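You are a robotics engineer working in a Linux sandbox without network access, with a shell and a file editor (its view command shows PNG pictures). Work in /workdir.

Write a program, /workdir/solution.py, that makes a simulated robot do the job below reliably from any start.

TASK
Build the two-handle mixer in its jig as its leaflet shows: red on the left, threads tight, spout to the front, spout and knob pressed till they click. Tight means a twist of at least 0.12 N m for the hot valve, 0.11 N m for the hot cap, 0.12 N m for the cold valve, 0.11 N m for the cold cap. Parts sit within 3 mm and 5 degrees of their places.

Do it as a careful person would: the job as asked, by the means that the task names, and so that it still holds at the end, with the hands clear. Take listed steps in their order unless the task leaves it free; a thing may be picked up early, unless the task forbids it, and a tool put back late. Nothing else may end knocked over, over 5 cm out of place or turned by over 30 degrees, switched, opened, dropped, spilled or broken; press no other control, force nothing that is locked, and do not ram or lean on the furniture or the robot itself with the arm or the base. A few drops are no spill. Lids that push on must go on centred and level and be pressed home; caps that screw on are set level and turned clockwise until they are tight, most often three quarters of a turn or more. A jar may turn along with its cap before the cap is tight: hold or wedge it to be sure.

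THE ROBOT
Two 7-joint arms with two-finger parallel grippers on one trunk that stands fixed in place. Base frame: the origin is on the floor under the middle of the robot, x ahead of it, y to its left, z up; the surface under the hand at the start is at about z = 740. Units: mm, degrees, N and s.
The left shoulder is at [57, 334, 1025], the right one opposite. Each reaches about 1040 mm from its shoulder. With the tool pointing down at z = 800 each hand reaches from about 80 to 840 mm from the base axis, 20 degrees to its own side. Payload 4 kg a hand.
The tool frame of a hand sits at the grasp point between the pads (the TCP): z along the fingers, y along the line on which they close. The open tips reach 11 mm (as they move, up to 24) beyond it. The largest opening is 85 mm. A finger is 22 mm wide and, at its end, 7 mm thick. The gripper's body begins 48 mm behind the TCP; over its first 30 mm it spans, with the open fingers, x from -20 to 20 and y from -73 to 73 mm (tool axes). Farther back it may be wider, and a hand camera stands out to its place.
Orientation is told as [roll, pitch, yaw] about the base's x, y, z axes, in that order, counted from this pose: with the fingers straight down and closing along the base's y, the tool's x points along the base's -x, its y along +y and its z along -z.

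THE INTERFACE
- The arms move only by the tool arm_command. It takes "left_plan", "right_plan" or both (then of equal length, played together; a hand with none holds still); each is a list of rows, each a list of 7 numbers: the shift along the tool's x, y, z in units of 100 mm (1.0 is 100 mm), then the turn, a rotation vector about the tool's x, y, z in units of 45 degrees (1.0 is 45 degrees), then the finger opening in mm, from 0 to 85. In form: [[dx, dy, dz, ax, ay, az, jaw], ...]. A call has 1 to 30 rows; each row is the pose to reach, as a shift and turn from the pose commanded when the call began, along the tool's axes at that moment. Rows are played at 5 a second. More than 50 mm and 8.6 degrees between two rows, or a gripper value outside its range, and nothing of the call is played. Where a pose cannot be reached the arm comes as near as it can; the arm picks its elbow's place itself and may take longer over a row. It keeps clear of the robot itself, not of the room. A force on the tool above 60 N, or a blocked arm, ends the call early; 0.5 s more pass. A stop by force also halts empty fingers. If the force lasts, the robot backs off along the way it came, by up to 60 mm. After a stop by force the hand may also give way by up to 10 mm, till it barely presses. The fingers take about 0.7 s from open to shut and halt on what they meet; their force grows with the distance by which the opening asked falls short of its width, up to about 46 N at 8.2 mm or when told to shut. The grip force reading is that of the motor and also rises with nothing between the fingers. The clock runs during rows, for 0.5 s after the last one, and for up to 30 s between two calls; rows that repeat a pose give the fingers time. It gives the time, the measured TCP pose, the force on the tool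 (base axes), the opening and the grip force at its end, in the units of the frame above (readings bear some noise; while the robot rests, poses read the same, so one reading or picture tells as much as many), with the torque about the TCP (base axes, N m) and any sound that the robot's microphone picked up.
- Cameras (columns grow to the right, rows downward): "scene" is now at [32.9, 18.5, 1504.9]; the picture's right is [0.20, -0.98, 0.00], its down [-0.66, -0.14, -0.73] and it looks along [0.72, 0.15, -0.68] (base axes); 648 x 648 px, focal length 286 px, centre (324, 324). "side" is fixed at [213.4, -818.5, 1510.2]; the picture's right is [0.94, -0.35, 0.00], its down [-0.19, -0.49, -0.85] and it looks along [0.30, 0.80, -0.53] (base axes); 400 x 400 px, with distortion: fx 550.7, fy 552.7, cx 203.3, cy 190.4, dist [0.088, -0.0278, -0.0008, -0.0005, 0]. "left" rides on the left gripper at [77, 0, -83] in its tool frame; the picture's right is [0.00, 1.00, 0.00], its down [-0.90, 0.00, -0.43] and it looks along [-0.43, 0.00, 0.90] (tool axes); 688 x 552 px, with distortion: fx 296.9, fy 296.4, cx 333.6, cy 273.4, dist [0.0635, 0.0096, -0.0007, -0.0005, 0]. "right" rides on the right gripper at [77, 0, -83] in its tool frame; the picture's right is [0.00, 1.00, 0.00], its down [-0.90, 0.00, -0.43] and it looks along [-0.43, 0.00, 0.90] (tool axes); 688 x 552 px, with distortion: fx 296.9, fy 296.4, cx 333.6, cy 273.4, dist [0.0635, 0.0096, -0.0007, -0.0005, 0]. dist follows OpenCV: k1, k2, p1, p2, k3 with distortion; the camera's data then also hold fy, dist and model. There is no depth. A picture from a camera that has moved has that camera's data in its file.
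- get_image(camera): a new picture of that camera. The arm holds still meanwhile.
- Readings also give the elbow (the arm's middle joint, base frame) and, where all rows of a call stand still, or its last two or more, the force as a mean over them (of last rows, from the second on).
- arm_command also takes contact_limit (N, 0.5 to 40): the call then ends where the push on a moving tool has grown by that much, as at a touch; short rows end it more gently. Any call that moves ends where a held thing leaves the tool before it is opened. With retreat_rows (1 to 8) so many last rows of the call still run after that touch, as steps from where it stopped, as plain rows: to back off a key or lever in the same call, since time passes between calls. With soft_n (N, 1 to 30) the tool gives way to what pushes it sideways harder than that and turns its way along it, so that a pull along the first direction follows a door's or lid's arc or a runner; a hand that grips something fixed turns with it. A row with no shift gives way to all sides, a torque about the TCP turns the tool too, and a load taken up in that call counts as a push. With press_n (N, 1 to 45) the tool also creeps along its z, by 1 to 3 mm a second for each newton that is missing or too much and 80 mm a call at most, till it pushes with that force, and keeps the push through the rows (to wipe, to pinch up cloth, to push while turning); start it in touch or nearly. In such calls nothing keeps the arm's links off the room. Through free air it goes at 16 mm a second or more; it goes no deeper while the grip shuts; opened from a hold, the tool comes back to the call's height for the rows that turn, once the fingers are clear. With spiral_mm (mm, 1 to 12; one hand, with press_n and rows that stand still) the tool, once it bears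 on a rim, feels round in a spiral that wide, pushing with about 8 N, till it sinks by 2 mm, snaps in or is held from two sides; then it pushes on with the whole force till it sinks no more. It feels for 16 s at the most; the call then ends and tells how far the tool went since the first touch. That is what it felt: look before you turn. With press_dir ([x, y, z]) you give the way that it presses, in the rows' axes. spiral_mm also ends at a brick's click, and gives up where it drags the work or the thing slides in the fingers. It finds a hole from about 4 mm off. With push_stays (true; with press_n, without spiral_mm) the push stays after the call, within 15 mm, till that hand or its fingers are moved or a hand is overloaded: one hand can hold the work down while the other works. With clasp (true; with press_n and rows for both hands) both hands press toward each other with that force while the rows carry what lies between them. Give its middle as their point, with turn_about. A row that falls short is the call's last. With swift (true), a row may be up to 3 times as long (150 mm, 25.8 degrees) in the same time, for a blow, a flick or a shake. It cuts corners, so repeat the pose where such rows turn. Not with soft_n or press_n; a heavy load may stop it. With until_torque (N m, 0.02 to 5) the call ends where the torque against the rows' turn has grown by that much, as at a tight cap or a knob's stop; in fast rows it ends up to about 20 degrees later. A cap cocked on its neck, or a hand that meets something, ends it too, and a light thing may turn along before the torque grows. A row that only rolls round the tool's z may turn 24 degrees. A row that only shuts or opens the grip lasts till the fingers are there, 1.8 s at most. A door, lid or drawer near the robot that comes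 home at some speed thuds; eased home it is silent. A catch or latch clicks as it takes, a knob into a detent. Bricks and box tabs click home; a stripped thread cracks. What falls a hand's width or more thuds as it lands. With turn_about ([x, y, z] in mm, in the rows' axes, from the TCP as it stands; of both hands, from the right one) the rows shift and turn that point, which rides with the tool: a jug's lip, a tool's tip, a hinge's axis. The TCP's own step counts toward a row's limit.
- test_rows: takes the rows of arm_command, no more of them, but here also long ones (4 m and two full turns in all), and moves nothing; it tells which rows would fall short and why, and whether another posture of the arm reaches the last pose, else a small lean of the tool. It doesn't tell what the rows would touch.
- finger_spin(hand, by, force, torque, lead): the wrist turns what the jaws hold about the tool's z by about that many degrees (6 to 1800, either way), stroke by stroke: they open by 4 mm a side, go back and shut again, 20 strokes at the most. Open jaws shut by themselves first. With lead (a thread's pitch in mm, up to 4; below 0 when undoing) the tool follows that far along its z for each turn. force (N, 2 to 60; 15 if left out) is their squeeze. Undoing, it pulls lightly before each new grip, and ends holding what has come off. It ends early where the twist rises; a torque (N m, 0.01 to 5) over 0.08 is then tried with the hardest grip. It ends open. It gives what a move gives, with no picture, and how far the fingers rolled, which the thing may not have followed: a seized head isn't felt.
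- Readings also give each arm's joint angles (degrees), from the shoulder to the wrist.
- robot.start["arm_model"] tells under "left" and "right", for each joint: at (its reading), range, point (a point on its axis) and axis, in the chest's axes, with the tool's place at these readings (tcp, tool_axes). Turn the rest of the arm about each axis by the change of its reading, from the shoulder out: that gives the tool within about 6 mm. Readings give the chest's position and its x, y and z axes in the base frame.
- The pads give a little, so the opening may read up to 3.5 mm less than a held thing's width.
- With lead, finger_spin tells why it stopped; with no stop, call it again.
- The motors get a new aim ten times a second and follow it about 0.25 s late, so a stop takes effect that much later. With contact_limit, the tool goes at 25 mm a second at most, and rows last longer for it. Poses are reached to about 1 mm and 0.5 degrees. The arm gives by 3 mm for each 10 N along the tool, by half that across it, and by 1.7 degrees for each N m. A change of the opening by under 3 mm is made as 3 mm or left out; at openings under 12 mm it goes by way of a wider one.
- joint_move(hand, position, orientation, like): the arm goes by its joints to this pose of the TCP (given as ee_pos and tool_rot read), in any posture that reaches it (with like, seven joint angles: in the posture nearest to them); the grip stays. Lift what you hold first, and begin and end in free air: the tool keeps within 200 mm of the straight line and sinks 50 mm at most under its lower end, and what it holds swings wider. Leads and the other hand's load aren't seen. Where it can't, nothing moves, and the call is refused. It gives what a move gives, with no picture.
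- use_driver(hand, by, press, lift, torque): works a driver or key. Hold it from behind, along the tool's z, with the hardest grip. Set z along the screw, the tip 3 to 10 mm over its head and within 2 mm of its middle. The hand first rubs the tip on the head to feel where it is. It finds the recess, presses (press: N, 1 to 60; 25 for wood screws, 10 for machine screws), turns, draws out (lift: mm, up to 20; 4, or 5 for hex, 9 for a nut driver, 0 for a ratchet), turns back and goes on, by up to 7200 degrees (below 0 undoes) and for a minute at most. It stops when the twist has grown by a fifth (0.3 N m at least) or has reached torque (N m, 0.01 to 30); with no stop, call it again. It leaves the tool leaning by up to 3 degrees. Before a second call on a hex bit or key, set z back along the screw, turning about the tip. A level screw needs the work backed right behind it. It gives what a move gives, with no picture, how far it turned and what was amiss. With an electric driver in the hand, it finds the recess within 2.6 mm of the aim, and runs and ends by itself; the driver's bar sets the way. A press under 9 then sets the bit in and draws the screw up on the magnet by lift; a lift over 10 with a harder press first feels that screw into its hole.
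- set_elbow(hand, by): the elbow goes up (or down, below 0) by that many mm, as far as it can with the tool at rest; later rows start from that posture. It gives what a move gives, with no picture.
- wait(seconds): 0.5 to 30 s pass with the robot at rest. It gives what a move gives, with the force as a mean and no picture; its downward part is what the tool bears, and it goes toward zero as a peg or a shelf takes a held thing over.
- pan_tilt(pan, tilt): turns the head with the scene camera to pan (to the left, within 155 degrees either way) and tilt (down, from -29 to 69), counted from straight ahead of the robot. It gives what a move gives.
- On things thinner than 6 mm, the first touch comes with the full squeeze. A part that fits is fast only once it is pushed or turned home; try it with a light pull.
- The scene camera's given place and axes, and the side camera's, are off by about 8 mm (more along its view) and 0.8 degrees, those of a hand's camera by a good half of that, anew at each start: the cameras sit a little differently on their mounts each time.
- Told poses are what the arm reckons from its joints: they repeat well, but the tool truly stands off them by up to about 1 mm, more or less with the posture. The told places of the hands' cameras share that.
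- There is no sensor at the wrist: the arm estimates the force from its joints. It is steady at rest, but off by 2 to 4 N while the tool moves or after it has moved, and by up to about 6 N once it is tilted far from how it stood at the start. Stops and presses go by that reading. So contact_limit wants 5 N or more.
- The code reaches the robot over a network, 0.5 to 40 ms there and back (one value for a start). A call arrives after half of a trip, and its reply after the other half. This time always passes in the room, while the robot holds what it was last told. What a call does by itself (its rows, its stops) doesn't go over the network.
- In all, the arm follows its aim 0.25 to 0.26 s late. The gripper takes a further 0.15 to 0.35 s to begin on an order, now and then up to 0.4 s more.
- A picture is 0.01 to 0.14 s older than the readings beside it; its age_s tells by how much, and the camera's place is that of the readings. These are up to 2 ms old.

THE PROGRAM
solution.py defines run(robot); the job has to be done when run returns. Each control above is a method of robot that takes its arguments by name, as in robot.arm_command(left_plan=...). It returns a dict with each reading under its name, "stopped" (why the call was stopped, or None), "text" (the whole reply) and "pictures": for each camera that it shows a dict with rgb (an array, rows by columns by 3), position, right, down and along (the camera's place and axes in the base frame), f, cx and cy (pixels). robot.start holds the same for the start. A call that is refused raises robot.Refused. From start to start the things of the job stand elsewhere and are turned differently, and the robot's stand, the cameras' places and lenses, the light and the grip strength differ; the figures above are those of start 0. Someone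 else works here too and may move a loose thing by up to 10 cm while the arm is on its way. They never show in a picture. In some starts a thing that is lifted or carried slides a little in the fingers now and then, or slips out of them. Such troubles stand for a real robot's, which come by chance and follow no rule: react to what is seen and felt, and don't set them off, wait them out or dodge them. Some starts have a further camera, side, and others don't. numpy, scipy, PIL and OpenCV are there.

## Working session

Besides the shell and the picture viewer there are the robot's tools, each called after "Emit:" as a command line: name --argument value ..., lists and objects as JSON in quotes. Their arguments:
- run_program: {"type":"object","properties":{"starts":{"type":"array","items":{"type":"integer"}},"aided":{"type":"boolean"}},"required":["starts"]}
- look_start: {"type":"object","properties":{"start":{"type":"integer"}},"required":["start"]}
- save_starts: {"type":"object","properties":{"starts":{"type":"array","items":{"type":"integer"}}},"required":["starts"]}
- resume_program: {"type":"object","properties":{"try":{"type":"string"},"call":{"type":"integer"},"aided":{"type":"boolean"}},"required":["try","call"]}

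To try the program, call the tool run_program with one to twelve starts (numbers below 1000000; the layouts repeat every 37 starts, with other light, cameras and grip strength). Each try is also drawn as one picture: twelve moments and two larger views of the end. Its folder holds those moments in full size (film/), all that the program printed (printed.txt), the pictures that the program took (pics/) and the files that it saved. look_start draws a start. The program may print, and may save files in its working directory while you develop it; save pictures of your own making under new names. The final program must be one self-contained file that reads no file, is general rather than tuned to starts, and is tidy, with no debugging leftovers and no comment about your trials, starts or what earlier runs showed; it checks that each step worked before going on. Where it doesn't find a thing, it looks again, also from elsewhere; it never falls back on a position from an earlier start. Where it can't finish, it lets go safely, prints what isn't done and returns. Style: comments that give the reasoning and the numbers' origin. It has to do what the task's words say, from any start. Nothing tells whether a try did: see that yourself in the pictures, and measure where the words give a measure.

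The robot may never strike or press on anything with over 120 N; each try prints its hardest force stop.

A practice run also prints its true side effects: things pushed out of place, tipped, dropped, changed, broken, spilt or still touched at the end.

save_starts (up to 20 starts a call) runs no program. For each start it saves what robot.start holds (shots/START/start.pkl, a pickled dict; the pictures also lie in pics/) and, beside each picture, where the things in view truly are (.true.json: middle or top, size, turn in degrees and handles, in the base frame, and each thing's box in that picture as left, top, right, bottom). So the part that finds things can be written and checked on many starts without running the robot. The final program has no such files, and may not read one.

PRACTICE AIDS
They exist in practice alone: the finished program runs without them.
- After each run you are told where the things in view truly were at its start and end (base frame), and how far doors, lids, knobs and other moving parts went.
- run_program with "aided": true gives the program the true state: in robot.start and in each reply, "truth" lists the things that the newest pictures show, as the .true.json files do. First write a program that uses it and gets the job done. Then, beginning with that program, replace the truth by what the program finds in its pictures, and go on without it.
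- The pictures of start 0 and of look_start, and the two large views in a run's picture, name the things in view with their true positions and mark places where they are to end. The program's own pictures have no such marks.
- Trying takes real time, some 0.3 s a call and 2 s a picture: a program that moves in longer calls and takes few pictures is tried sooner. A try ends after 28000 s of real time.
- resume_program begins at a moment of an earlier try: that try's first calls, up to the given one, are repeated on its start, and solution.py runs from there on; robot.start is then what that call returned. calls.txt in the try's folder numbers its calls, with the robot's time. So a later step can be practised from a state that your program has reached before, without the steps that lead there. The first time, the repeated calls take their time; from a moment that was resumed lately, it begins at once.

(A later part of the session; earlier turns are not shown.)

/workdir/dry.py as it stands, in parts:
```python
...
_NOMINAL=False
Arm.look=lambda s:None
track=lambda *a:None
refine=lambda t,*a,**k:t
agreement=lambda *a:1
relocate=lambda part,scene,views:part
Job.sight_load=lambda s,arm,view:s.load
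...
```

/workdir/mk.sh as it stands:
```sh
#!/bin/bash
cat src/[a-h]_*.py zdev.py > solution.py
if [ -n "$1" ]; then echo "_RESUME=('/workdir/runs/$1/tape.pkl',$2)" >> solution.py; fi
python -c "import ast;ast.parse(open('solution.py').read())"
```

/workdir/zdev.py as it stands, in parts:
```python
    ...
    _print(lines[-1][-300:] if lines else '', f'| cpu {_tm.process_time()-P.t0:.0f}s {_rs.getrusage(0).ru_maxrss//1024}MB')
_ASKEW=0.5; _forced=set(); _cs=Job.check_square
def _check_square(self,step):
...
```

```bash
cd /workdir; sed -n 261,700p src/h_job.py
```

```text
        plays = [play for play in (24, 18, 13) if roomy(hand_boxes(grip.wide + play))]
        arm.grip(grip.wide + max(plays + [grip.play]))
        arm.move(backed_off(arm.aim, APPROACH), 15)

    def pick(self, part, plan, views):
        """Take the part and lift it. Returns the pose that the plan is to give it."""
        scene, arm, grip = self.scene, plan.arm, plan.grip
        arm.jaw = grip.wide + grip.play
        self.go(arm, backed_off(plan.take @ plan.grasp, APPROACH))
        view, others = arm.look(), scene.things(part)
        seen = settled(refine(part, views + [view], others, (2, 2, 2, 2, 2, 2), (3, 2, 1.5)), scene)
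        fit = agreement(refine(seen, [view], others, (0.3,) * 6, (3, 2)), [view], others)
        print("  before", round(fit, 2), seen.centre - part.centre)  # DEV
        self.lose(part, part.centre)
        if fit < 0.12:  # bare board gives about 0.05
            raise Trouble(f"the {part.kind} has been moved")
        tool = seen.pose @ inv(part.pose) @ plan.take @ plan.grasp
        self.reach_in(arm, tool)
        self.grasp(arm, grip, part.kind)
        x, _, z = (inv(arm.pose) @ tool)[:3, 3]
        held = inv(plan.take @ plan.grasp) @ part.pose
        if grip is HANDLE_GRIP:  # its arms centre it on the pads
            x = 0
        if grip is VALVE_GRIP:  # the pads turn the hexagon to their liking
            held = inv(plan.grasp) @ turned(Z, 30 if arm.gap < 24 else 0)
        self.load, self.origin = Thing(part.kind, shifted(x, 0, z) @ held), (tool, grip)
        out = way_out(scene, seen)
        if out[2] < LIFT - 1:
            arm.feel(arm.within_reach(shifted(*out) @ arm.aim))
        arm.move(arm.within_reach(raised(arm.aim, LIFT)), 12)
        return plan.put @ plan.grasp @ held

    def come_forward(self, arm):
        """The hands can hardly get at the strip behind the jig, so a part from the back of the
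        board is carried round beside the jig and not over that strip."""
        x, y, _ = apply(inv(self.scene.work) @ arm.aim, self.load.centre)
        shift = self.scene.work[:3, :3] @ (-x, np.copysign(max(180 - abs(y), 0), y), 0)
        via = shifted(*shift) @ arm.aim
        if (x > 70 and arm.effort(via) < np.inf
                and room_gauge(self.scene, arm.gap, self.load)(via) > 10):
            self.go(arm, via)

    def lower(self, arm, tool, near, may_search=True):
        """Feel down to this pose or a little beyond, and round the rim if that is in the way.
        Returns whether the tool ends near the pose."""
        self.trying.append(tool)
        at_rest = arm.push
        short = arm.feel(raised(tool, -2)) - 2
        print("  lower", round(short, 1))  # DEV
        if short > near and may_search:
            arm.spiral()
            arm.ease(at_rest)
            short = arm.feel(raised(arm.aim, tool[2, 3] - 2 - arm.aim[2, 3])) - 2
            print("  spiral", round(short, 1), arm.pose[:3, 3] - tool[:3, 3])  # DEV
        arm.ease(at_rest)
        return short <= near

    def sight_rod(self, arm):
        """The rod's tip as it stands now: it may topple in its guide at any time. The knob in the
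        hand would hide it, so the camera steps aside."""
        aside = arm.aim[:3, :3] @ (25 * CAMERA_DOWN)
        arm.move(arm.within_reach(shifted(*aside * np.sign(aside[2])) @ arm.aim))
        rod, _, score = self.on_seat(ROD, [arm.look()], [0])
        print("  rod", round(score, 2), apply(inv(self.scene.work) @ rod.pose, 95 * Z), "was", apply(self.scene.mounted["rod"].pose, 95 * Z))  # DEV
        if score > 0.7 * LIKELY:
            self.mount(ROD, rod)
        return apply(self.seated(ROD).pose, rod.shape.high[2] * Z)

    def insert(self, step, plan, goal):
        """Lower the held part onto its seat, let go, and look that it is there. Two parts can't
        feel round for their places: the knob would drag the rod along, so it is aimed anew, and
        the rod would swing in the pads, so it is tried at six points round the first."""
        scene, arm, goal = self.scene, plan.arm, inv(self.scene.work) @ goal
        depth = step.entry - goal[2, 3]
        near = np.clip(depth - 13, 3.5, 16)  # a part that is 13 mm on slides the rest by itself
        for attempt in range({"knob": 3, "rod": 7}.get(step.kind, 2)):
            self.go(arm, raised(scene.work @ goal, depth + HOVER) @ inv(self.load.pose))
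            track(scene, [arm.look()], self.held)
            seat = scene.work @ goal
            if step.kind == "knob":
                seat = shifted(*(self.sight_rod(arm) - seat[:3, 3])[:2]) @ seat
            if step.kind == "rod" and attempt:  # its guide catches it from 1.5 mm off
                seat = shifted(*2.5 * towards(60 * attempt)) @ seat
            tool = seat @ inv(self.load.pose)
            arm.move(raised(tool, depth + HOVER - 2))
            if self.lower(arm, tool, near, step.kind not in ("knob", "rod")):
                break
            arm.move(raised(arm.aim, tool[2, 3] + depth + HOVER - arm.aim[2, 3]), 12)
        else:
            raise Trouble(f"the {step.name} won't go in")
        part, self.load = self.load, None
        self.mount(step, part.at(scene.work @ shifted(step.x, step.y, step.home)
                                 @ turned(Z, heading(goal[:3, 0]))))
        self.let_go(arm, plan.grip)
        self.measure(step, None if step.kind in ("rod", "spout") else [arm.look()])

    def set_down(self, arm, tool, grip):
        self.go(arm, raised(tool, LIFT))
        self.lower(arm, tool, 7)
        part, self.load = self.load, None
        self.last_seen[part.kind] = apply(arm.pose, part.centre)
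        self.let_go(arm, grip)

    def recover(self):
        """Leave the hand empty and in free air. A part that it still holds goes back to where it
        was taken or, failing that, straight down."""
        arm = self.busy
        if self.load and arm.gap > 2.5:
            with suppress(Trouble):
                arm.move(arm.within_reach(raised(arm.aim, 20)), 10)
                if arm.gap > 2.5:  # by now, fingers that have lost it are shut
                    return self.set_down(arm, *self.origin)
        if self.load and arm.gap > 2.5:
            with suppress(Trouble):
                arm.feel(raised(arm.aim, TABLE_TOP - arm.aim[2, 3]))
        if self.load:
            self.last_seen[self.load.kind], self.load = arm.pose[:3, 3], None
        if arm:
            with suppress(Trouble):
                arm.grip(max(arm.jaw, arm.gap + 14))
                arm.move(arm.within_reach(backed_off(arm.aim, APPROACH)), 10)
            if arm.contorted:
                with suppress(Trouble):
                    self.park()

    # Making parts fast.
    def screw(self, step):
        """Turn the part clockwise, stroke by stroke, till the thread's end stops it."""
        scene, grip = self.scene, GRIPS[step.kind][0]
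        part = scene.mounted[step.name]
        hexagon = grip is VALVE_GRIP
        home = shifted(step.x, step.y, step.home) @ turned(Z, heading(part.pose[:3, 0]))
        arm, grasp, stroke = plan_turning(
            self.arms, scene, part.at(scene.work @ home), grip,
            range(30, 360, 60) if hexagon else range(0, 360, 20), 60 if hexagon else 10, 300)
        print("screw", step.name, arm.name, stroke, round(angle(grasp[:3, 2], -Z)))  # DEV
        opening, length = grip.wide + grip.play, 360 * step.proud / step.pitch
        total, stops = self.turned.get(step.name, 0), []
        most = max(total, length) + 360

        def tool(turn, total):
            height = max(1 - total / length, 0) * step.proud
            return raised(scene.work @ home, height) @ turned(Z, -turn) @ grasp

        def between(start, end):
            return np.linspace(start, end, int(abs(end - start) / ROW_TURN) + 2)[1:]

        def twist(start, end, **options):
            """Returns how far into the stroke the hand got, and whether the torque stopped it."""
            poses = [tool(turn, total + turn) for turn in between(start, end)]
            stopped = arm.play(poses, **options)
            if stopped and "torque" not in stopped:
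                raise Trouble(f"the {arm.name} arm stopped: {stopped}")
            across = (inv(scene.work @ home) @ arm.pose @ inv(grasp))[:3, 0]
            print("  stroke", round(total + wrap(-heading(across) - stroke / 2) + stroke / 2), "stopped" if stopped else "", arm.gap)  # DEV
            return wrap(-heading(across) - stroke / 2) + stroke / 2, bool(stopped)

        def valve_stroke():
            """A tight valve's corners pry the fingers apart, which takes 0.22 N m or more: a
            squeeze of 20 N on 11 mm. Near the thread's end the hand goes in short bits, lest the
            pads jump a corner."""
            self.grasp(arm, grip, step.name, grip.narrow - 5)
            width, made, stopped, free_run = arm.gap, 0, False, length - 20 - total
            while made < stroke - 3 and arm.gap < width + 1:
                width = min(width, arm.gap)
                if made < free_run - 10 and not stopped:
                    made, stopped = twist(made, min(free_run, stroke), until_torque=TWIST)
                else:
                    made, stopped = twist(made, min(made + 10, stroke))
            return made, arm.gap >= width + 1

        def cap_stroke():
            """The joints' friction may end a turn too, but not three times in a row."""
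            self.grasp(arm, grip, step.name)
            made = 0
            while made < stroke - 5:
                made, stopped = twist(made, stroke, until_torque=TWIST)
                stops.extend([total + made] * stopped)
                if len(stops) > 2 and stops[-1] - stops[-3] < 70:
                    return made, True
            return made, False

        def next_stroke(made):
            arm.grip(opening)
            arm.follow([tool(turn, total) for turn in between(made, 0)])

        arm.jaw = opening
        self.go(arm, backed_off(tool(0, total), APPROACH))
        track(scene, [arm.look()])
        self.reach_in(arm, tool(0, total))
        while True:
            made, tight = valve_stroke() if hexagon else cap_stroke()
            total = self.turned[step.name] = total + made
            if tight or total > most:
                break
            next_stroke(made)
        if tight and not hexagon:
            # A stopped hand swings back a little and may undo the cap or the valve under it, so
            # the last turn runs its course. The pads slip at about 0.3 N m: well over what is
            # asked, and too little to harm a thread.
            next_stroke(made)
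            self.grasp(arm, grip, step.name)
            twist(0, 30)
        arm.grip(opening)
        arm.move(backed_off(arm.aim, APPROACH), 15)
        # If the stop didn't come where the thread ends, the part's height has to tell.
        if not (tight and abs(total - length) < 120) and self.measure(step) > 1.2:
            raise Trouble(f"the {step.name} isn't tight")
        self.fast.add(step.name)
        self.mount(step, self.seated(step))

    def click(self, step, arm):
        """Press harder and harder till the click is heard. Small steps of force let pads that
        begin to slip go only a few millimetres."""
        at_rest, point = arm.push, apply(arm.pose, tip_reach(arm.gap) * Z)
        for force in range(12, 46, 3):
            stopped = arm.press(force, point)
            sunk = point[2] - apply(arm.pose, tip_reach(arm.gap) * Z)[2]
            print("  press", force, arm.reading("ft_force"), apply(arm.pose, tip_reach(arm.gap) * Z) - point, self.readings.get("clicked"))  # DEV
            if self.readings["clicked"]:
                self.fast.add(step.name)
            if self.readings["clicked"] or stopped or sunk > 5:
                break
        arm.ease(at_rest)

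    def press_knob(self, step):
        """The knob clicks only while it is straight on the rod, and a push on its top cocks it
        unless the pushing face is level. So the pads hold it; they pass on 23 to 31 N. If that
        is too little, the flat of the shut fingers takes over."""
        self.hold_knob(step)
        if step.name not in self.fast:
            self.touch_knob(step)

    def touch_knob(self, step):
        """Lay the shut fingers on the knob, draw the rod upright by it, and press it if it hasn't
        clicked yet."""
        knob = self.seated(step)
        top = apply(knob.pose, knob.shape.high[2] * Z)
        arm, tool = plan_knob_touch(self.arms, self.scene, knob, top, step.name not in self.fast)
        print("touch knob", arm.name, top, round(angle(tool[:3, 2], -Z)))  # DEV
        arm.jaw = 0
        self.go(arm, raised(tool, 25))
        arm.move(raised(tool, 8))
        arm.feel(raised(tool, -3))
        arm.move(shifted(*(apply(self.scene.work, ROD_PIVOT) - top)[:2]) @ arm.aim, 1)
        if step.name not in self.fast:
            self.click(step, arm)
        arm.move(raised(arm.aim, LIFT), 15)
        self.measure(step)

    def hold_knob(self, step):
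        """Take the knob, stand the rod upright by it, and press it if it hasn't clicked yet."""
        knob = self.seated(step)
        upright = turned_about(apply(self.scene.work, ROD_PIVOT),
                               rotation_vector(swing(knob.pose[:3, 2], Z)))
        plan = plan_move(self.arms, self.scene, knob,
                         Berths(spun(upright @ knob.pose, range(0, 360, 10)), 0, 1))
        if not plan:  # the spout may leave no room for the fingers
            return self.touch_knob(step)
        arm, grip, tool = plan.arm, plan.grip, plan.take @ plan.grasp
        print("hold knob", arm.name, round(plan.cost, 1), round(tilt(knob.pose), 1), "lean", round(angle(tool[:3, 2], -Z)))  # DEV
        arm.jaw = grip.wide + grip.play
        self.go(arm, backed_off(tool, APPROACH))
        self.reach_in(arm, tool)
        self.grasp(arm, grip, step.name)
        arm.move(upright @ tool, 2)
        self.mount(step, knob.at(upright @ knob.pose))
        if step.name not in self.fast:
            self.click(step, arm)
        self.let_go(arm, grip)
        self.measure(step)

    def stand_up_rod(self, step):
        for _ in range(3):
            if tilt(self.seated(step).pose) > ROD_LEAN / 2:
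                self.hold_knob(step)

    def press_spout(self, step):
        """Held from above at the start of its bend, the spout follows the hand's turn and is
        pressed along its axis. It is turned to the front first: once home it is stiff."""
        scene, spout, grip = self.scene, self.seated(step), SPOUT_TOP_GRIP
        height = step.home + step.proud * (step.name not in self.fast)
        front = scene.work @ shifted(step.x, step.y, height) @ turned(Z, 180)
        off = self.swivel(step)
        arm, grasp = plan_spout_press(self.arms, scene, spout, (front, front @ turned(Z, off)))
        print("spout", arm.name, round(off), round(angle(grasp[:3, 2], -Z)))  # DEV
        arm.jaw = grip.wide + grip.play
        tool = front @ turned(Z, off) @ grasp
        self.go(arm, backed_off(tool, APPROACH))
        self.reach_in(arm, tool)
        self.grasp(arm, grip, step.name)
        arm.follow([front @ turned(Z, turn) @ grasp
                    for turn in np.linspace(off, 0, int(abs(off) / 5) + 2)[1:]])
        self.mount(step, spout.at(front))
        if step.name not in self.fast:
            self.click(step, arm)
        self.let_go(arm, grip)
        self.measure(step)

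    def swivel(self, step):
        """How far the mounted part is turned from pointing to the front."""
        return wrap(heading(self.scene.mounted[step.name].pose[:3, 0]) - 180, PERIOD[step.kind])

    def check_square(self, step):
        """A handle may turn a little as it is let go; once seated it turns only with its valve, so
        one that is askew has to come off again. One picture tells its turn to 3 degrees and a
        close look to 2, which are taken off the 5 that are allowed."""
        if abs(self.swivel(step)) > 2:
            self.measure(step)
        if abs(self.swivel(step)) > 3:
            self.scene.loose.append(self.seated(step))
            del self.scene.mounted[step.name]
            raise Trouble(f"the {step.name} is askew")

    def install(self, step):
        self.readings["clicked"], searches = False, 0
        self.scene.mirages, self.scene.tried = [], []
        for attempt in range(ATTEMPTS):
            self.trying = []
            try:
                part = step.name not in self.scene.mounted and self.find(step)
                if part:
                    self.bring(step, part)
                if step.name not in self.scene.mounted:
                    continue
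                if step.pitch:
                    self.screw(step)
                if step.kind == "handle" and attempt < ATTEMPTS / 2:
                    self.check_square(step)
                if step.clicks and step.name not in self.fast:
                    (self.press_knob if step.kind == "knob" else self.press_spout)(step)
                    if step.name not in self.fast:
                        raise Trouble(f"the {step.name} didn't click")
                if step.kind == "knob":
                    self.stand_up_rod(step)
                if step.kind == "spout" and abs(self.swivel(step)) > 3:
                    self.press_spout(step)
                    raise Trouble("the spout didn't point to the front")
                self.last_seen.pop(step.kind, None)
                self.done.append(step.name)
                return
            except Trouble as trouble:
                print(f"{step.name}: {trouble}")
                self.scene.tried += self.trying
                self.recover()
                searches += isinstance(trouble, Lost)
                if searches == 2:
                    break
        raise Trouble(f"gave up on the {step.name}")

    def inspect(self):
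        """A last look at all that shows of the mixer; the valves are under their shrouds."""
        views = self.look_at(apply(self.scene.work, 110 * Z), 130, 4)
        for step in STEPS[2:]:
            try:
                self.measure(step, views)
                if step.kind == "knob":  # the spout's click may have toppled the rod
                    self.stand_up_rod(step)
            except Trouble as trouble:
                print(f"{step.name}: {trouble}")
                self.recover()
            if step.name not in self.scene.mounted:
                self.done.remove(step.name)


def run(robot):
    job = Job(robot)
    try:
        job.survey()
        for step in STEPS:
            job.install(step)
        job.inspect()
    except Exception as trouble:  # whatever it is, the hands are to let go
        print(__import__("traceback").format_exc())  # DEV
        print(f"Stopped: {trouble}.")
        job.recover()
    with suppress(Trouble):
        job.park()
    left = [step.name for step in STEPS if step.name not in job.done]
    print(f"Not done: {', '.join(left)}." if left else "The mixer is built.")
```

```bash
cd /workdir; cat dev.py | head -50; sed -i 's/^_ASKEW=0.5;/_ASKEW=0;/' zdev.py; grep -n "_ASKEW=" zdev.py; python - <<'E'
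s=open('dry.py').read()
if 'Arm.unwind' not in s:
    s=s.replace("Arm.look=lambda s:None\n","Arm.look=lambda s:None\nArm.unwind=lambda s:None\nArm.parked=True\nArm.contorted=False\n")
    open('dry.py','w').write(s)
E
./mk.sh; ls shots; time timeout 550 python dry.py 0,5
```

```text
import pickle,glob,json,sys,time
for f in sorted(glob.glob('/workdir/src/[a-h]_*.py')): exec(compile(open(f).read(),f,'exec'))
np.set_printoptions(precision=2,suppress=True,linewidth=170,legacy='1.25')
def tape(run):
    f=open(f'/workdir/runs/{run}/tape.pkl','rb'); T=pickle.load(f)
    if isinstance(T,tuple):
        T=[T]
        while f.peek(1): T.append(pickle.load(f))
    for n,k,r in T:
        for p in r['pictures'].values(): p['rgb']=cv2.imdecode(p['rgb'],1)
    return T
def tapeviews(run):
    T=tape(run); readings=dict(T[0][2]); arms={n:Arm(None,readings,n) for n in('left','right')}; V=[]; truth=[]
    for i,(n,k,r) in enumerate(T):
        readings.update(r)
        if n in('get_image','dev') and k['camera'] in arms:
            v=View(r['pictures'][k['camera']],arms[k['camera']]); v.n=i; v.truth=r.get('truth'); V.append(v)
    return T,arms,V
def overlay(v,things,sc=3,half=None,others=(),centre=None,col=(0,255,0)):
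    c=v.project(things[0].centre if centre is None else centre)
    if half is None: half=int(things[0].shape.radius*297/np.linalg.norm(things[0].centre-v.camera[:3,3])*1.15)+6
    if sc>20: sc=sc/(2*half)
    M=np.array([[-sc,0,sc*(c[0]+half)],[0,-sc,sc*(c[1]+half)]]); n=int(round(2*half*sc))
    im=cv2.warpAffine(v.rgb,M,(n,n),flags=cv2.INTER_CUBIC)
    for t in things:
        P,uv,nr,L=v.outline(t,[o for o in others if o.tag is not t.tag])
        for q in uv@M[:,:2].T+M[:,2]: cv2.circle(im,(int(q[0]*16),int(q[1]*16)),10,col,-1,cv2.LINE_AA,4)
    return im
def full(v,things=(),col=(0,255,0)):
    im=v.rgb.copy()
    for t in things:
        for q in v.outline(t)[1]: cv2.circle(im,(int(q[0]*16),int(q[1]*16)),4,col,-1,cv2.LINE_AA,4)
    return np.ascontiguousarray(im[::-1,::-1])
def sheet(ims,fn='/workdir/v/a.png',W=1600):
    x=y=h=w=0; pos=[]
    for im in ims:
        if x and x+im.shape[1]>W: x=0;y+=h;h=0
        pos.append((x,y)); x+=im.shape[1]; h=max(h,im.shape[0]); w=max(w,x)
    o=np.zeros((y+h,w,3),np.uint8)
    for im,(a,b) in zip(ims,pos): o[b:b+im.shape[0],a:a+im.shape[1]]=im
    cv2.imwrite(fn,o[...,::-1])
def label(im,s):
    for i,l in enumerate(str(s).split('\n')): cv2.putText(im,l,(2,12+13*i),0,0.42,(255,255,0),1,cv2.LINE_AA)
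    return im
def half(im,f=0.5): return cv2.resize(im,None,fx=f,fy=f,interpolation=cv2.INTER_AREA)
NAMES={'bell shroud':'shroud','cross handle':'handle','spout ring':'ring','waste rod':'rod','rod knob':'knob','swan spout':'spout','hot valve':'hot valve','cold valve':'cold valve','hot cap':'hot cap','cold cap':'cold cap'}
def alltruth(T):
    out=[]
    for n,k,r in T:
        for t in r.get('truth') or []:
68:_ASKEW=0; _forced=set(); _cs=Job.check_square
0
1
10
11
12
13
14
15
16
17
18
19
2
20
21
22
23
24
25
26
27
28
29
3
30
31
32
33
34
35
36
4
5
6
7
8
9
0 12 done, 494 calls 3356 rows 75s | plan hot valve True left 6.8 [538.  21. 761.] 90 lean 31 60 | plan cold valve True left 2.9 [585.  10. 784.] 0 lean 0 0 | plan knob True left 3.5 [ 680. -110.  760.] 0 lean 20 20 | hold knob left 2.9 0.0 lean 5 | hold knob left 3.6 2.5 lean 6 | hold knob left 3.7 2.5 lean 2
5 12 done, 579 calls 3860 rows 95s | plan hot valve True left 5.8 [582.  17. 761.] 90 lean 40 50 | plan cold valve True right 3.4 [635. -90. 784.] 0 lean 10 10 | plan knob False right 4.5 [ 747.  -186.   757.5] 90 lean 0 0 | plan knob True right 6.2 [620.  -10.  757.5] 90 lean 50 40 | hold knob left 3.5 0.0 lean 15 | hold knob left 4.4 2.5 lean 17
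real	2m51.077s
user	2m50.609s
sys	0m0.120s
```

```bash
cd /workdir; cat replay.py rp2.py; ls runs | tail -30; df -h /workdir | tail -1; free -m
```

```text
import sys,os,pickle,copy,io
run=sys.argv[1]; os.makedirs('/tmp/rp_'+run,exist_ok=True); os.chdir('/tmp/rp_'+run)
G={'__name__':'old'}; exec(open(f'/workdir/runs/{run}/solution.py').read(),G); np=G['np']
def plain(t): return (t.kind,t.pose)
def pv(v): return dict(rgb=G['cv2'].imencode('.png',v.rgb)[1],told=v.told,tool=v.tool,opening=v.opening,focal=v.focal,middle=v.middle,distortion=v.distortion,size=v.size,truth=v.truth,n=v.n,arm=(v.arm.name,v.arm.mount,v.arm.board_colour))
def look(self):
    r=self.call("get_image",camera=self.name); v=G['View'](r["pictures"][self.name],self); v.truth=r.get('truth'); v.n=self.robot.n-1; return v
G['Arm'].look=look
count={}
def dump(what,arg,scene,views):
    key=(what,len(scene.mounted)); count[key]=count.get(key,0)+1
    if count[key]>(int(os.environ.get('N',3)) if what=='search' else 4): return
    pickle.dump(dict(what=what,arg=arg,work=scene.work,loose=[plain(t) for t in scene.loose],mounted={k:plain(t) for k,t in scene.mounted.items()},views=[pv(v) for v in views]),open(f'/workdir/v/cases/{run}_{what}_{views[-1].n:04d}.pkl','wb'))
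    if (what=='search' and count[key]==3 and len(scene.mounted)==11) or (what=='reloc' and count[key]==4 and len(scene.mounted)==8): raise SystemExit('enough')
s0,r0=G['search'],G['relocate']
def search(kinds,scene,views): dump('search',list(kinds),scene,views); return s0(kinds,scene,views)
def relocate(part,scene,views): dump('reloc',plain(part),scene,views); return r0(part,scene,views)
G['search'],G['relocate']=search,relocate
f=open(f'/workdir/runs/{run}/tape.pkl','rb'); T=[]
while f.peek(1): T.append(pickle.load(f))
class R:
    class Refused(Exception): pass
    def __getattr__(s,n): raise SystemExit('end of tape')
call0=G['Arm'].call
def call(self,control,**a):
    rows=a.get(self.name+'_plan')
    nxt=T[self.robot.n][1].get(self.name+'_plan') if self.robot.n<len(T) else None
    if rows and (nxt is None or np.shape(nxt)!=np.shape(rows) or np.abs(np.subtract(nxt,rows)).max()>0.02): print('refused',self.robot.n,np.round(rows[0],3).tolist(),flush=True); raise G['Trouble']('refused')
    return call0(self,control,**a)
G['Arm'].call=call
G['_RESUME']=('x',0); G['_unpack']=lambda fn,n:T
G['run'](R())
# replay a try offline; hook(G) installs probes
import sys,os,pickle
def replay(run,hook):
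    os.makedirs('/tmp/rp_'+run,exist_ok=True); os.chdir('/tmp/rp_'+run)
    G={'__name__':'old'}; exec(open(f'/workdir/runs/{run}/solution.py').read(),G); np=G['np']
    f=open(f'/workdir/runs/{run}/tape.pkl','rb'); T=[]
    while f.peek(1): T.append(pickle.load(f))
    class R:
        class Refused(Exception): pass
        def __getattr__(s,n): raise SystemExit('end of tape')
    G['_RESUME']=('x',0); G['_unpack']=lambda fn,n:T
    hook(G); G['run'](R())
032_start2
033_start1
033_start11
033_start13
033_start14
033_start17
033_start22
033_start7
033_start8
033_start9
034_start10
034_start12
034_start16
034_start18
034_start19
034_start20
034_start23
034_start24
034_start4
035_start24
036_start25
036_start26
036_start27
036_start28
036_start29
036_start30
036_start31
036_start33
036_start34
037_start34
/dev/vda        252G  3.9G   78G   5% /
               total        used        free      shared  buff/cache   available
Mem:            3984         333        3552          13         328        3650
Swap:              0           0           0
```

Emit:
run_program --starts '[34,35,36,66,70,15,21,3,6]' --aided true

```text
start 34: the program ran to its end; ended at 1210 s after 554 calls; force stops 0; side effects: none; picture: runs/038_start34/film.png
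truly, at the start (base frame, mm): bell shroud middle [571.0, 290.0, 769.0], turned -82.0 degrees; cross handle middle [699.0, 231.0, 760.0], turned 5.0 degrees; bell shroud middle [585.0, -165.0, 769.0], turned -90.0 degrees; cross handle middle [690.0, -150.0, 760.0], turned 127.0 degrees; spout ring middle [686.0, 363.0, 758.0], turned -47.0 degrees; waste rod middle [780.0, -100.0, 797.0], turned -90.0 degrees; hot valve middle [515.0, 165.0, 751.0], turned -162.0 degrees; hot cap middle [614.0, 404.0, 747.0], turned -30.0 degrees; cold valve middle [585.0, -90.0, 784.0], turned -90.0 degrees; cold cap middle [585.0, -240.0, 757.0], turned -90.0 degrees; swan spout middle [790.0, 236.0, 834.0], turned -180.0 degrees; rod knob middle [680.0, -210.0, 760.0], turned -90.0 degrees; tap body middle [657.0, 50.0, 793.0], turned -90.0 degrees; tap board middle [690.0, 50.0, 763.0], turned -90.0 degrees
truly, at the end (base frame, mm): bell shroud middle [650.0, 101.0, 825.0], turned -105.0 degrees; cross handle middle [651.0, 100.0, 856.0], turned -90.0 degrees; bell shroud middle [651.0, -2.0, 825.0], turned -65.0 degrees; cross handle middle [650.0, -1.0, 856.0], turned 91.0 degrees; spout ring middle [651.0, 49.0, 814.0], turned 165.0 degrees; waste rod middle [685.0, 49.0, 836.0], turned -57.0 degrees; hot valve middle [651.0, 101.0, 842.0], turned 174.0 degrees; hot cap middle [651.0, 101.0, 874.0], turned 151.0 degrees; cold valve middle [650.0, -1.0, 842.0], turned -130.0 degrees; cold cap middle [650.0, -1.0, 874.0], turned -172.0 degrees; swan spout middle [608.0, 50.0, 893.0], turned -91.0 degrees; rod knob middle [685.0, 49.0, 886.0], turned -178.0 degrees
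The mixer is built. | cpu 176s 341MB

start 35: the program ran to its end; ended at 1168 s after 542 calls; force stops 0; side effects: none; picture: runs/038_start35/film.png
truly, at the start (base frame, mm): bell shroud middle [465.0, 458.0, 764.0], turned -147.0 degrees; cross handle middle [629.0, 294.0, 760.0], turned -118.0 degrees; bell shroud middle [535.0, -115.0, 769.0], turned -90.0 degrees; cross handle middle [625.0, -60.0, 760.0], turned -90.0 degrees; spout ring middle [795.0, 349.0, 758.0], turned -110.0 degrees; waste rod middle [730.0, -50.0, 797.0], turned -90.0 degrees; hot valve middle [442.0, 258.0, 751.0], turned 160.0 degrees; hot cap middle [574.0, 432.0, 757.0], turned -66.0 degrees; cold valve middle [535.0, -40.0, 784.0], turned -90.0 degrees; cold cap middle [535.0, -190.0, 757.0], turned -90.0 degrees; swan spout middle [740.0, 287.0, 834.0], turned -179.0 degrees; rod knob middle [630.0, -160.0, 760.0], turned -90.0 degrees; tap body middle [607.0, 100.0, 793.0], turned -90.0 degrees; tap board middle [640.0, 100.0, 763.0], turned -90.0 degrees
truly, at the end (base frame, mm): bell shroud middle [601.0, 49.0, 825.0], turned 17.0 degrees; cross handle middle [600.0, 150.0, 856.0], turned 91.0 degrees; bell shroud middle [600.0, 150.0, 825.0], turned 115.0 degrees; cross handle middle [600.0, 49.0, 856.0], turned 89.0 degrees; spout ring middle [601.0, 100.0, 814.0], turned -93.0 degrees; waste rod middle [634.0, 100.0, 836.0], turned -81.0 degrees; hot valve middle [600.0, 151.0, 842.0], turned -120.0 degrees; hot cap middle [600.0, 151.0, 874.0], turned 55.0 degrees; cold valve middle [600.0, 49.0, 842.0], turned 100.0 degrees; cold cap middle [600.0, 49.0, 874.0], turned 93.0 degrees; swan spout middle [558.0, 100.0, 893.0], turned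 -89.0 degrees; rod knob middle [634.0, 100.0, 886.0], turned -156.0 degrees; microfibre cloth middle [709.0, -382.0, 760.0], its own corners [[682.0, -283.0, 743.0], [689.0, -422.0, 742.0], [677.0, -476.0, 767.0], [800.0, -271.0, 742.0]], 31% lying open
The mixer is built. | cpu 167s 341MB

start 36: the program ran to its end; ended at 1170 s after 531 calls; force stops 0; side effects: none; picture: runs/038_start36/film.png
truly, at the start (base frame, mm): bell shroud middle [617.0, 403.0, 766.0], turned -119.0 degrees; cross handle middle [672.0, 229.0, 760.0], turned 40.0 degrees; bell shroud middle [585.0, -165.0, 769.0], turned -90.0 degrees; cross handle middle [675.0, -110.0, 760.0], turned -90.0 degrees; spout ring middle [711.0, 350.0, 758.0], turned 34.0 degrees; waste rod middle [780.0, -100.0, 797.0], turned -90.0 degrees; hot valve middle [565.0, 17.0, 761.0], turned -11.0 degrees; hot cap middle [532.0, 284.0, 757.0], turned -179.0 degrees; cold valve middle [585.0, -90.0, 784.0], turned -90.0 degrees; cold cap middle [585.0, -240.0, 757.0], turned -90.0 degrees; swan spout middle [790.0, 237.0, 834.0], turned -179.0 degrees; rod knob middle [680.0, -210.0, 760.0], turned -90.0 degrees; tap body middle [657.0, 50.0, 793.0], turned -90.0 degrees; tap board middle [690.0, 50.0, 763.0], turned -90.0 degrees
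truly, at the end (base frame, mm): bell shroud middle [651.0, -1.0, 825.0], turned 71.0 degrees; cross handle middle [651.0, 101.0, 856.0], turned -90.0 degrees; bell shroud middle [650.0, 100.0, 825.0], turned -142.0 degrees; cross handle middle [650.0, -1.0, 856.0], turned -89.0 degrees; spout ring middle [651.0, 50.0, 814.0], turned 179.0 degrees; waste rod middle [685.0, 50.0, 836.0], turned -62.0 degrees; hot valve middle [650.0, 101.0, 842.0], turned 140.0 degrees; hot cap middle [650.0, 101.0, 874.0], turned -46.0 degrees; cold valve middle [650.0, -1.0, 842.0], turned -70.0 degrees; cold cap middle [650.0, -1.0, 874.0], turned -172.0 degrees; swan spout middle [608.0, 51.0, 893.0], turned -91.0 degrees; rod knob middle [685.0, 50.0, 886.0], turned -172.0 degrees
The mixer is built. | cpu 164s 342MB

start 66: the program ran to its end; ended at 1231 s after 581 calls; force stops 0; side effects: none; picture: runs/038_start66/film.png
truly, at the start (base frame, mm): bell shroud middle [646.0, 274.0, 769.0], turned -119.0 degrees; cross handle middle [725.0, 160.0, 760.0], turned -90.0 degrees; bell shroud middle [635.0, -215.0, 769.0], turned -90.0 degrees; cross handle middle [744.0, -205.0, 760.0], turned 80.0 degrees; spout ring middle [755.0, 313.0, 758.0], turned 178.0 degrees; waste rod middle [830.0, -150.0, 797.0], turned -90.0 degrees; hot valve middle [561.0, -11.0, 751.0], turned -165.0 degrees; hot cap middle [560.0, 229.0, 747.0], turned -123.0 degrees; cold valve middle [635.0, -140.0, 784.0], turned -90.0 degrees; cold cap middle [635.0, -290.0, 757.0], turned -90.0 degrees; swan spout middle [840.0, 187.0, 834.0], turned -179.0 degrees; rod knob middle [730.0, -260.0, 760.0], turned -90.0 degrees; tap body middle [707.0, 0.0, 793.0], turned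 -90.0 degrees
truly, at the end (base frame, mm): bell shroud middle [701.0, 51.0, 825.0], turned 107.0 degrees; cross handle middle [701.0, 51.0, 856.0], turned 179.0 degrees; bell shroud middle [701.0, -51.0, 825.0], turned -56.0 degrees; cross handle middle [700.0, -51.0, 856.0], turned -176.0 degrees; spout ring middle [701.0, 0.0, 814.0], turned 60.0 degrees; waste rod middle [735.0, -1.0, 836.0], turned -53.0 degrees; hot valve middle [701.0, 51.0, 842.0], turned 178.0 degrees; hot cap middle [701.0, 51.0, 874.0], turned 57.0 degrees; cold valve middle [700.0, -51.0, 842.0], turned -170.0 degrees; cold cap middle [700.0, -51.0, 874.0], turned 155.0 degrees; swan spout middle [658.0, -1.0, 893.0], turned -89.0 degrees; rod knob middle [735.0, -1.0, 886.0], turned -118.0 degrees
The mixer is built. | cpu 150s 339MB

start 70: the program ran to its end; ended at 1135 s after 527 calls; force stops 0; side effects: none; picture: runs/038_start70/film.png
truly, at the start (base frame, mm): bell shroud middle [573.0, 289.0, 769.0], turned 30.0 degrees; cross handle middle [675.0, 210.0, 760.0], turned -90.0 degrees; bell shroud middle [585.0, -165.0, 769.0], turned -90.0 degrees; cross handle middle [675.0, -110.0, 760.0], turned -90.0 degrees; spout ring middle [669.0, 354.0, 758.0], turned -141.0 degrees; waste rod middle [780.0, -100.0, 797.0], turned -90.0 degrees; hot valve middle [585.0, 147.0, 761.0], turned 11.0 degrees; hot cap middle [512.0, 250.0, 747.0], turned -95.0 degrees; cold valve middle [585.0, -90.0, 784.0], turned -90.0 degrees; cold cap middle [585.0, -240.0, 757.0], turned -90.0 degrees; swan spout middle [790.0, 237.0, 834.0], turned -179.0 degrees; rod knob middle [684.0, -194.0, 757.0], turned 12.0 degrees; tap body middle [657.0, 50.0, 793.0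], turned -90.0 degrees; tap board middle [690.0, 50.0, 763.0], turned -90.0 degrees
truly, at the end (base frame, mm): bell shroud middle [650.0, 101.0, 825.0], turned -165.0 degrees; cross handle middle [650.0, 101.0, 856.0], turned 180.0 degrees; bell shroud middle [650.0, -1.0, 825.0], turned -159.0 degrees; cross handle middle [650.0, -1.0, 856.0], turned -89.0 degrees; spout ring middle [650.0, 51.0, 814.0], turned -176.0 degrees; waste rod middle [684.0, 50.0, 836.0], turned -71.0 degrees; hot valve middle [650.0, 101.0, 842.0], turned 115.0 degrees; hot cap middle [650.0, 101.0, 874.0], turned 97.0 degrees; cold valve middle [650.0, -1.0, 842.0], turned 90.0 degrees; cold cap middle [650.0, -1.0, 874.0], turned -162.0 degrees; swan spout middle [608.0, 50.0, 893.0], turned -90.0 degrees; rod knob middle [684.0, 50.0, 886.0], turned -144.0 degrees
The mixer is built. | cpu 171s 341MB

start 15: the program ran to its end; ended at 1148 s after 575 calls; force stops 0; side effects: none; picture: runs/038_start15/film.png
truly, at the start (base frame, mm): bell shroud middle [561.0, 243.0, 764.0], turned -67.0 degrees; cross handle middle [725.0, 210.0, 760.0], turned -90.0 degrees; bell shroud middle [635.0, -165.0, 769.0], turned -90.0 degrees; cross handle middle [739.0, -121.0, 760.0], turned -160.0 degrees; spout ring middle [800.0, 373.0, 758.0], turned -74.0 degrees; waste rod middle [830.0, -100.0, 797.0], turned -90.0 degrees; hot valve middle [556.0, 50.0, 751.0], turned -169.0 degrees; hot cap middle [665.0, 315.0, 757.0], turned 86.0 degrees; cold valve middle [635.0, -90.0, 784.0], turned -90.0 degrees; cold cap middle [635.0, -240.0, 757.0], turned -90.0 degrees; swan spout middle [840.0, 237.0, 834.0], turned -179.0 degrees; rod knob middle [730.0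, -210.0, 760.0], turned -90.0 degrees; tap body middle [707.0, 50.0, 793.0], turned -90.0 degrees
truly, at the end (base frame, mm): bell shroud middle [700.0, 101.0, 825.0], turned 173.0 degrees; cross handle middle [701.0, 100.0, 856.0], turned -180.0 degrees; bell shroud middle [701.0, -1.0, 825.0], turned -138.0 degrees; cross handle middle [700.0, -1.0, 856.0], turned -89.0 degrees; spout ring middle [701.0, 50.0, 814.0], turned -134.0 degrees; waste rod middle [734.0, 49.0, 836.0], turned -68.0 degrees; hot valve middle [701.0, 101.0, 842.0], turned -153.0 degrees; hot cap middle [701.0, 101.0, 874.0], turned -58.0 degrees; cold valve middle [700.0, -1.0, 842.0], turned 70.0 degrees; cold cap middle [700.0, -1.0, 874.0], turned 170.0 degrees; swan spout middle [658.0, 50.0, 893.0], turned -90.0 degrees; rod knob middle [734.0, 49.0, 886.0], turned -145.0 degrees
The mixer is built. | cpu 145s 342MB

start 21: the program ran to its end; ended at 2953 s after 934 calls; force stops 0; side effects: none; picture: runs/038_start21/film.png
truly, at the start (base frame, mm): bell shroud middle [625.0, 305.0, 769.0], turned 92.0 degrees; cross handle middle [675.0, 210.0, 760.0], turned -90.0 degrees; bell shroud middle [585.0, -165.0, 769.0], turned -90.0 degrees; cross handle middle [675.0, -110.0, 760.0], turned -90.0 degrees; spout ring middle [743.0, 383.0, 758.0], turned 86.0 degrees; waste rod middle [780.0, -100.0, 797.0], turned -90.0 degrees; hot valve middle [507.0, 48.0, 751.0], turned -160.0 degrees; hot cap middle [521.0, 332.0, 753.0], turned 146.0 degrees; cold valve middle [585.0, -90.0, 784.0], turned -90.0 degrees; cold cap middle [585.0, -240.0, 757.0], turned -90.0 degrees; swan spout middle [790.0, 237.0, 834.0], turned -179.0 degrees; rod knob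 middle [661.0, -206.0, 757.0], turned 85.0 degrees; tap body middle [657.0, 50.0, 793.0], turned -90.0 degrees; tap board middle [690.0, 50.0, 763.0], turned -90.0 degrees; microfibre cloth middle [759.0, -432.0, 760.0], its own corners [[732.0, -333.0, 743.0], [739.0, -472.0, 742.0], [727.0, -526.0, 767.0], [850.0, -321.0, 742.0]], 31% lying open
truly, at the end (base frame, mm): bell shroud middle [560.0, 97.0, 825.0], turned -90.0 degrees; cross handle middle [560.0, 97.0, 856.0], turned -161.0 degrees; bell shroud middle [580.0, -3.0, 825.0], turned -150.0 degrees; cross handle middle [579.0, -3.0, 856.0], turned -79.0 degrees; spout ring middle [569.0, 47.0, 814.0], turned -37.0 degrees; waste rod middle [604.0, 55.0, 837.0], turned 1.0 degrees; hot valve middle [559.0, 97.0, 842.0], turned 59.0 degrees; hot cap middle [559.0, 97.0, 874.0], turned -144.0 degrees; cold valve middle [579.0, -3.0, 842.0], turned -129.0 degrees; cold cap middle [579.0, -3.0, 874.0], turned -179.0 degrees; swan spout middle [692.0, 107.0, 763.0], turned 64.0 degrees; rod knob middle [605.0, 56.0, 886.0], turned -137.0 degrees
Not done: spout. | cpu 1238s 477MB

start 3: the program ran to its end; ended at 1143 s after 529 calls; force stops 0; side effects: none; picture: runs/038_start3/film.png
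truly, at the start (base frame, mm): bell shroud middle [519.0, 283.0, 766.0], turned 97.0 degrees; cross handle middle [663.0, 174.0, 760.0], turned 1.0 degrees; bell shroud middle [585.0, -165.0, 769.0], turned -90.0 degrees; cross handle middle [691.0, -77.0, 760.0], turned -175.0 degrees; spout ring middle [754.0, 341.0, 758.0], turned -1.0 degrees; waste rod middle [780.0, -100.0, 797.0], turned -90.0 degrees; hot valve middle [544.0, 65.0, 761.0], turned -43.0 degrees; hot cap middle [615.0, 370.0, 757.0], turned 77.0 degrees; cold valve middle [585.0, -90.0, 784.0], turned -90.0 degrees; cold cap middle [585.0, -240.0, 757.0], turned -90.0 degrees; swan spout middle [790.0, 237.0, 834.0], turned -179.0 degrees; rod knob middle [680.0, -210.0, 760.0], turned -90.0 degrees; tap body middle [657.0, 50.0, 793.0], turned -90.0 degrees; tap board middle [690.0, 50.0, 763.0], turned -90.0 degrees; microfibre cloth middle [759.0, -432.0, 760.0], its own corners [[732.0, -333.0, 743.0], [739.0, -472.0, 742.0], [727.0, -526.0, 767.0], [850.0, -321.0, 742.0]], 31% lying open
truly, at the end (base frame, mm): bell shroud middle [651.0, 101.0, 825.0], turned 88.0 degrees; cross handle middle [651.0, 101.0, 856.0], turned -90.0 degrees; bell shroud middle [650.0, 0.0, 825.0], turned -62.0 degrees; cross handle middle [650.0, -1.0, 856.0], turned -180.0 degrees; spout ring middle [650.0, 50.0, 814.0], turned 132.0 degrees; waste rod middle [684.0, 50.0, 836.0], turned -66.0 degrees; hot valve middle [650.0, 101.0, 842.0], turned 140.0 degrees; hot cap middle [650.0, 101.0, 874.0], turned 21.0 degrees; cold valve middle [650.0, -1.0, 842.0], turned -140.0 degrees; cold cap middle [650.0, -1.0, 874.0], turned 169.0 degrees; swan spout middle [608.0, 50.0, 893.0], turned -90.0 degrees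; rod knob middle [684.0, 50.0, 886.0], turned -114.0 degrees
The mixer is built. | cpu 165s 342MB

start 6: the program ran to its end; ended at 1126 s after 512 calls; force stops 0; side effects: none; picture: runs/038_start6/film.png
truly, at the start (base frame, mm): bell shroud middle [503.0, 180.0, 769.0], turned -13.0 degrees; cross handle middle [615.0, 135.0, 760.0], turned -1.0 degrees; bell shroud middle [535.0, -265.0, 769.0], turned -90.0 degrees; cross handle middle [608.0, -250.0, 760.0], turned -12.0 degrees; spout ring middle [664.0, 239.0, 758.0], turned -120.0 degrees; waste rod middle [730.0, -200.0, 797.0], turned -90.0 degrees; hot valve middle [522.0, -84.0, 761.0], turned 86.0 degrees; hot cap middle [576.0, 299.0, 753.0], turned 118.0 degrees; cold valve middle [535.0, -190.0, 784.0], turned -90.0 degrees; cold cap middle [535.0, -340.0, 757.0], turned -90.0 degrees; swan spout middle [740.0, 137.0, 834.0], turned -179.0 degrees; rod knob middle [630.0, -310.0, 760.0], turned -90.0 degrees; tap body middle [607.0, -50.0, 793.0], turned -90.0 degrees; microfibre cloth middle [709.0, -532.0, 760.0], its own corners [[682.0, -433.0, 743.0], [689.0, -572.0, 742.0], [677.0, -626.0, 767.0], [801.0, -421.0, 742.0]], 31% lying open; tap board middle [640.0, -50.0, 763.0], turned -90.0 degrees
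truly, at the end (base frame, mm): bell shroud middle [600.0, 1.0, 825.0], turned 169.0 degrees; cross handle middle [600.0, 1.0, 856.0], turned 0.0 degrees; bell shroud middle [600.0, -101.0, 825.0], turned -99.0 degrees; cross handle middle [599.0, -101.0, 856.0], turned -89.0 degrees; spout ring middle [599.0, -50.0, 814.0], turned -65.0 degrees; waste rod middle [634.0, -50.0, 836.0], turned -71.0 degrees; hot valve middle [600.0, 1.0, 842.0], turned 95.0 degrees; hot cap middle [600.0, 1.0, 874.0], turned -37.0 degrees; cold valve middle [600.0, -101.0, 842.0], turned 80.0 degrees; cold cap middle [600.0, -101.0, 874.0], turned 84.0 degrees; swan spout middle [557.0, -49.0, 893.0], turned -91.0 degrees; rod knob middle [634.0, -50.0, 886.0], turned 174.0 degrees; microfibre cloth middle [709.0, -532.0, 760.0], its own corners [[682.0, -433.0, 743.0], [689.0, -572.0, 742.0], [677.0, -626.0, 767.0], [801.0, -421.0, 742.0]], 31% lying open
The mixer is built. | cpu 171s 338MB
```

```bash
cd /workdir; for s in 34 35 36 66 70 15 3 6 21; do echo "== $s"; grep -E "^# (DROP|[a-z ]+: |plan .*False|Stopped|Traceback|touch|unwind)" runs/038_start$s/log.txt | cut -c1-170; done; cat lg.sh
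```

```text
== 34
# unwind left
# hot shroud: the hot shroud isn't where it was
# cold shroud: the part slipped out of the fingers
== 35
# plan ring False left 6.6 [795.1 349.3 758. ] 0 lean 60 60
# unwind left
== 36
# unwind left
== 66
# unwind left
# cold shroud: the cold shroud isn't where it was
# hot handle: the hot handle is askew
== 70
# unwind left
# unwind left
# unwind right
== 15
# unwind left
== 3
# unwind left
# unwind left
# cold shroud: the cold shroud isn't where it was
== 6
# hot valve: the hot valve has been moved
# unwind right
# unwind left
# unwind left
== 21
# unwind left
# rod: the part slipped out of the fingers
# spout: the spout isn't on its seat
# spout: the spout isn't where it was
# unwind right
# spout: the spout isn't on its seat
# spout: the spout isn't where it was
# spout: the spout wasn't found
# unwind left
# spout: the spout isn't where it was
# plan spout False left 5.3 [659.   97.6 761.2] 93 lean 45 45
# spout: no clear way for the left hand
# spout: no clear way for the left hand
# spout: no clear way for the left hand
# spout: no clear way for the left hand
# spout: no clear way for the left hand
# spout: no clear way for the left hand
# Traceback (most recent call last):
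# Stopped: gave up on the spout.
#!/bin/bash
# lg.sh run first last: the calls of a try (first may be a pattern; then last is a count of lines)
if [[ $2 =~ ^[0-9]+$ ]]; then awk -v a=$2 -v b=$3 '/^[0-9]/{n=$1} n>=a && n<=b' runs/$1/log.txt; else grep -m1 -B${4:-0} -A$3 "$2" runs/$1/log.txt; fi | grep -v "get_image\|^##" | sed "s/ q\[.*\] e\[[^]]*\]//; s/ w[0-9]* / /; s/ t[0-9.]* / /; s/arm_c/c/; s/{'contact_limit': 8.0}/feel/; s/{'until_torque': 0.35}/tq/; s/{'press_n': \([0-9]*\)}/P\1/; s/(\(left\|right\) hand)//; s/the force on the tool changed.*/touch/; s/the torque grew.*/torque/; s/stopped in //; s/; the commanded.*//; s/  */ /g" | cut -c1-170
```

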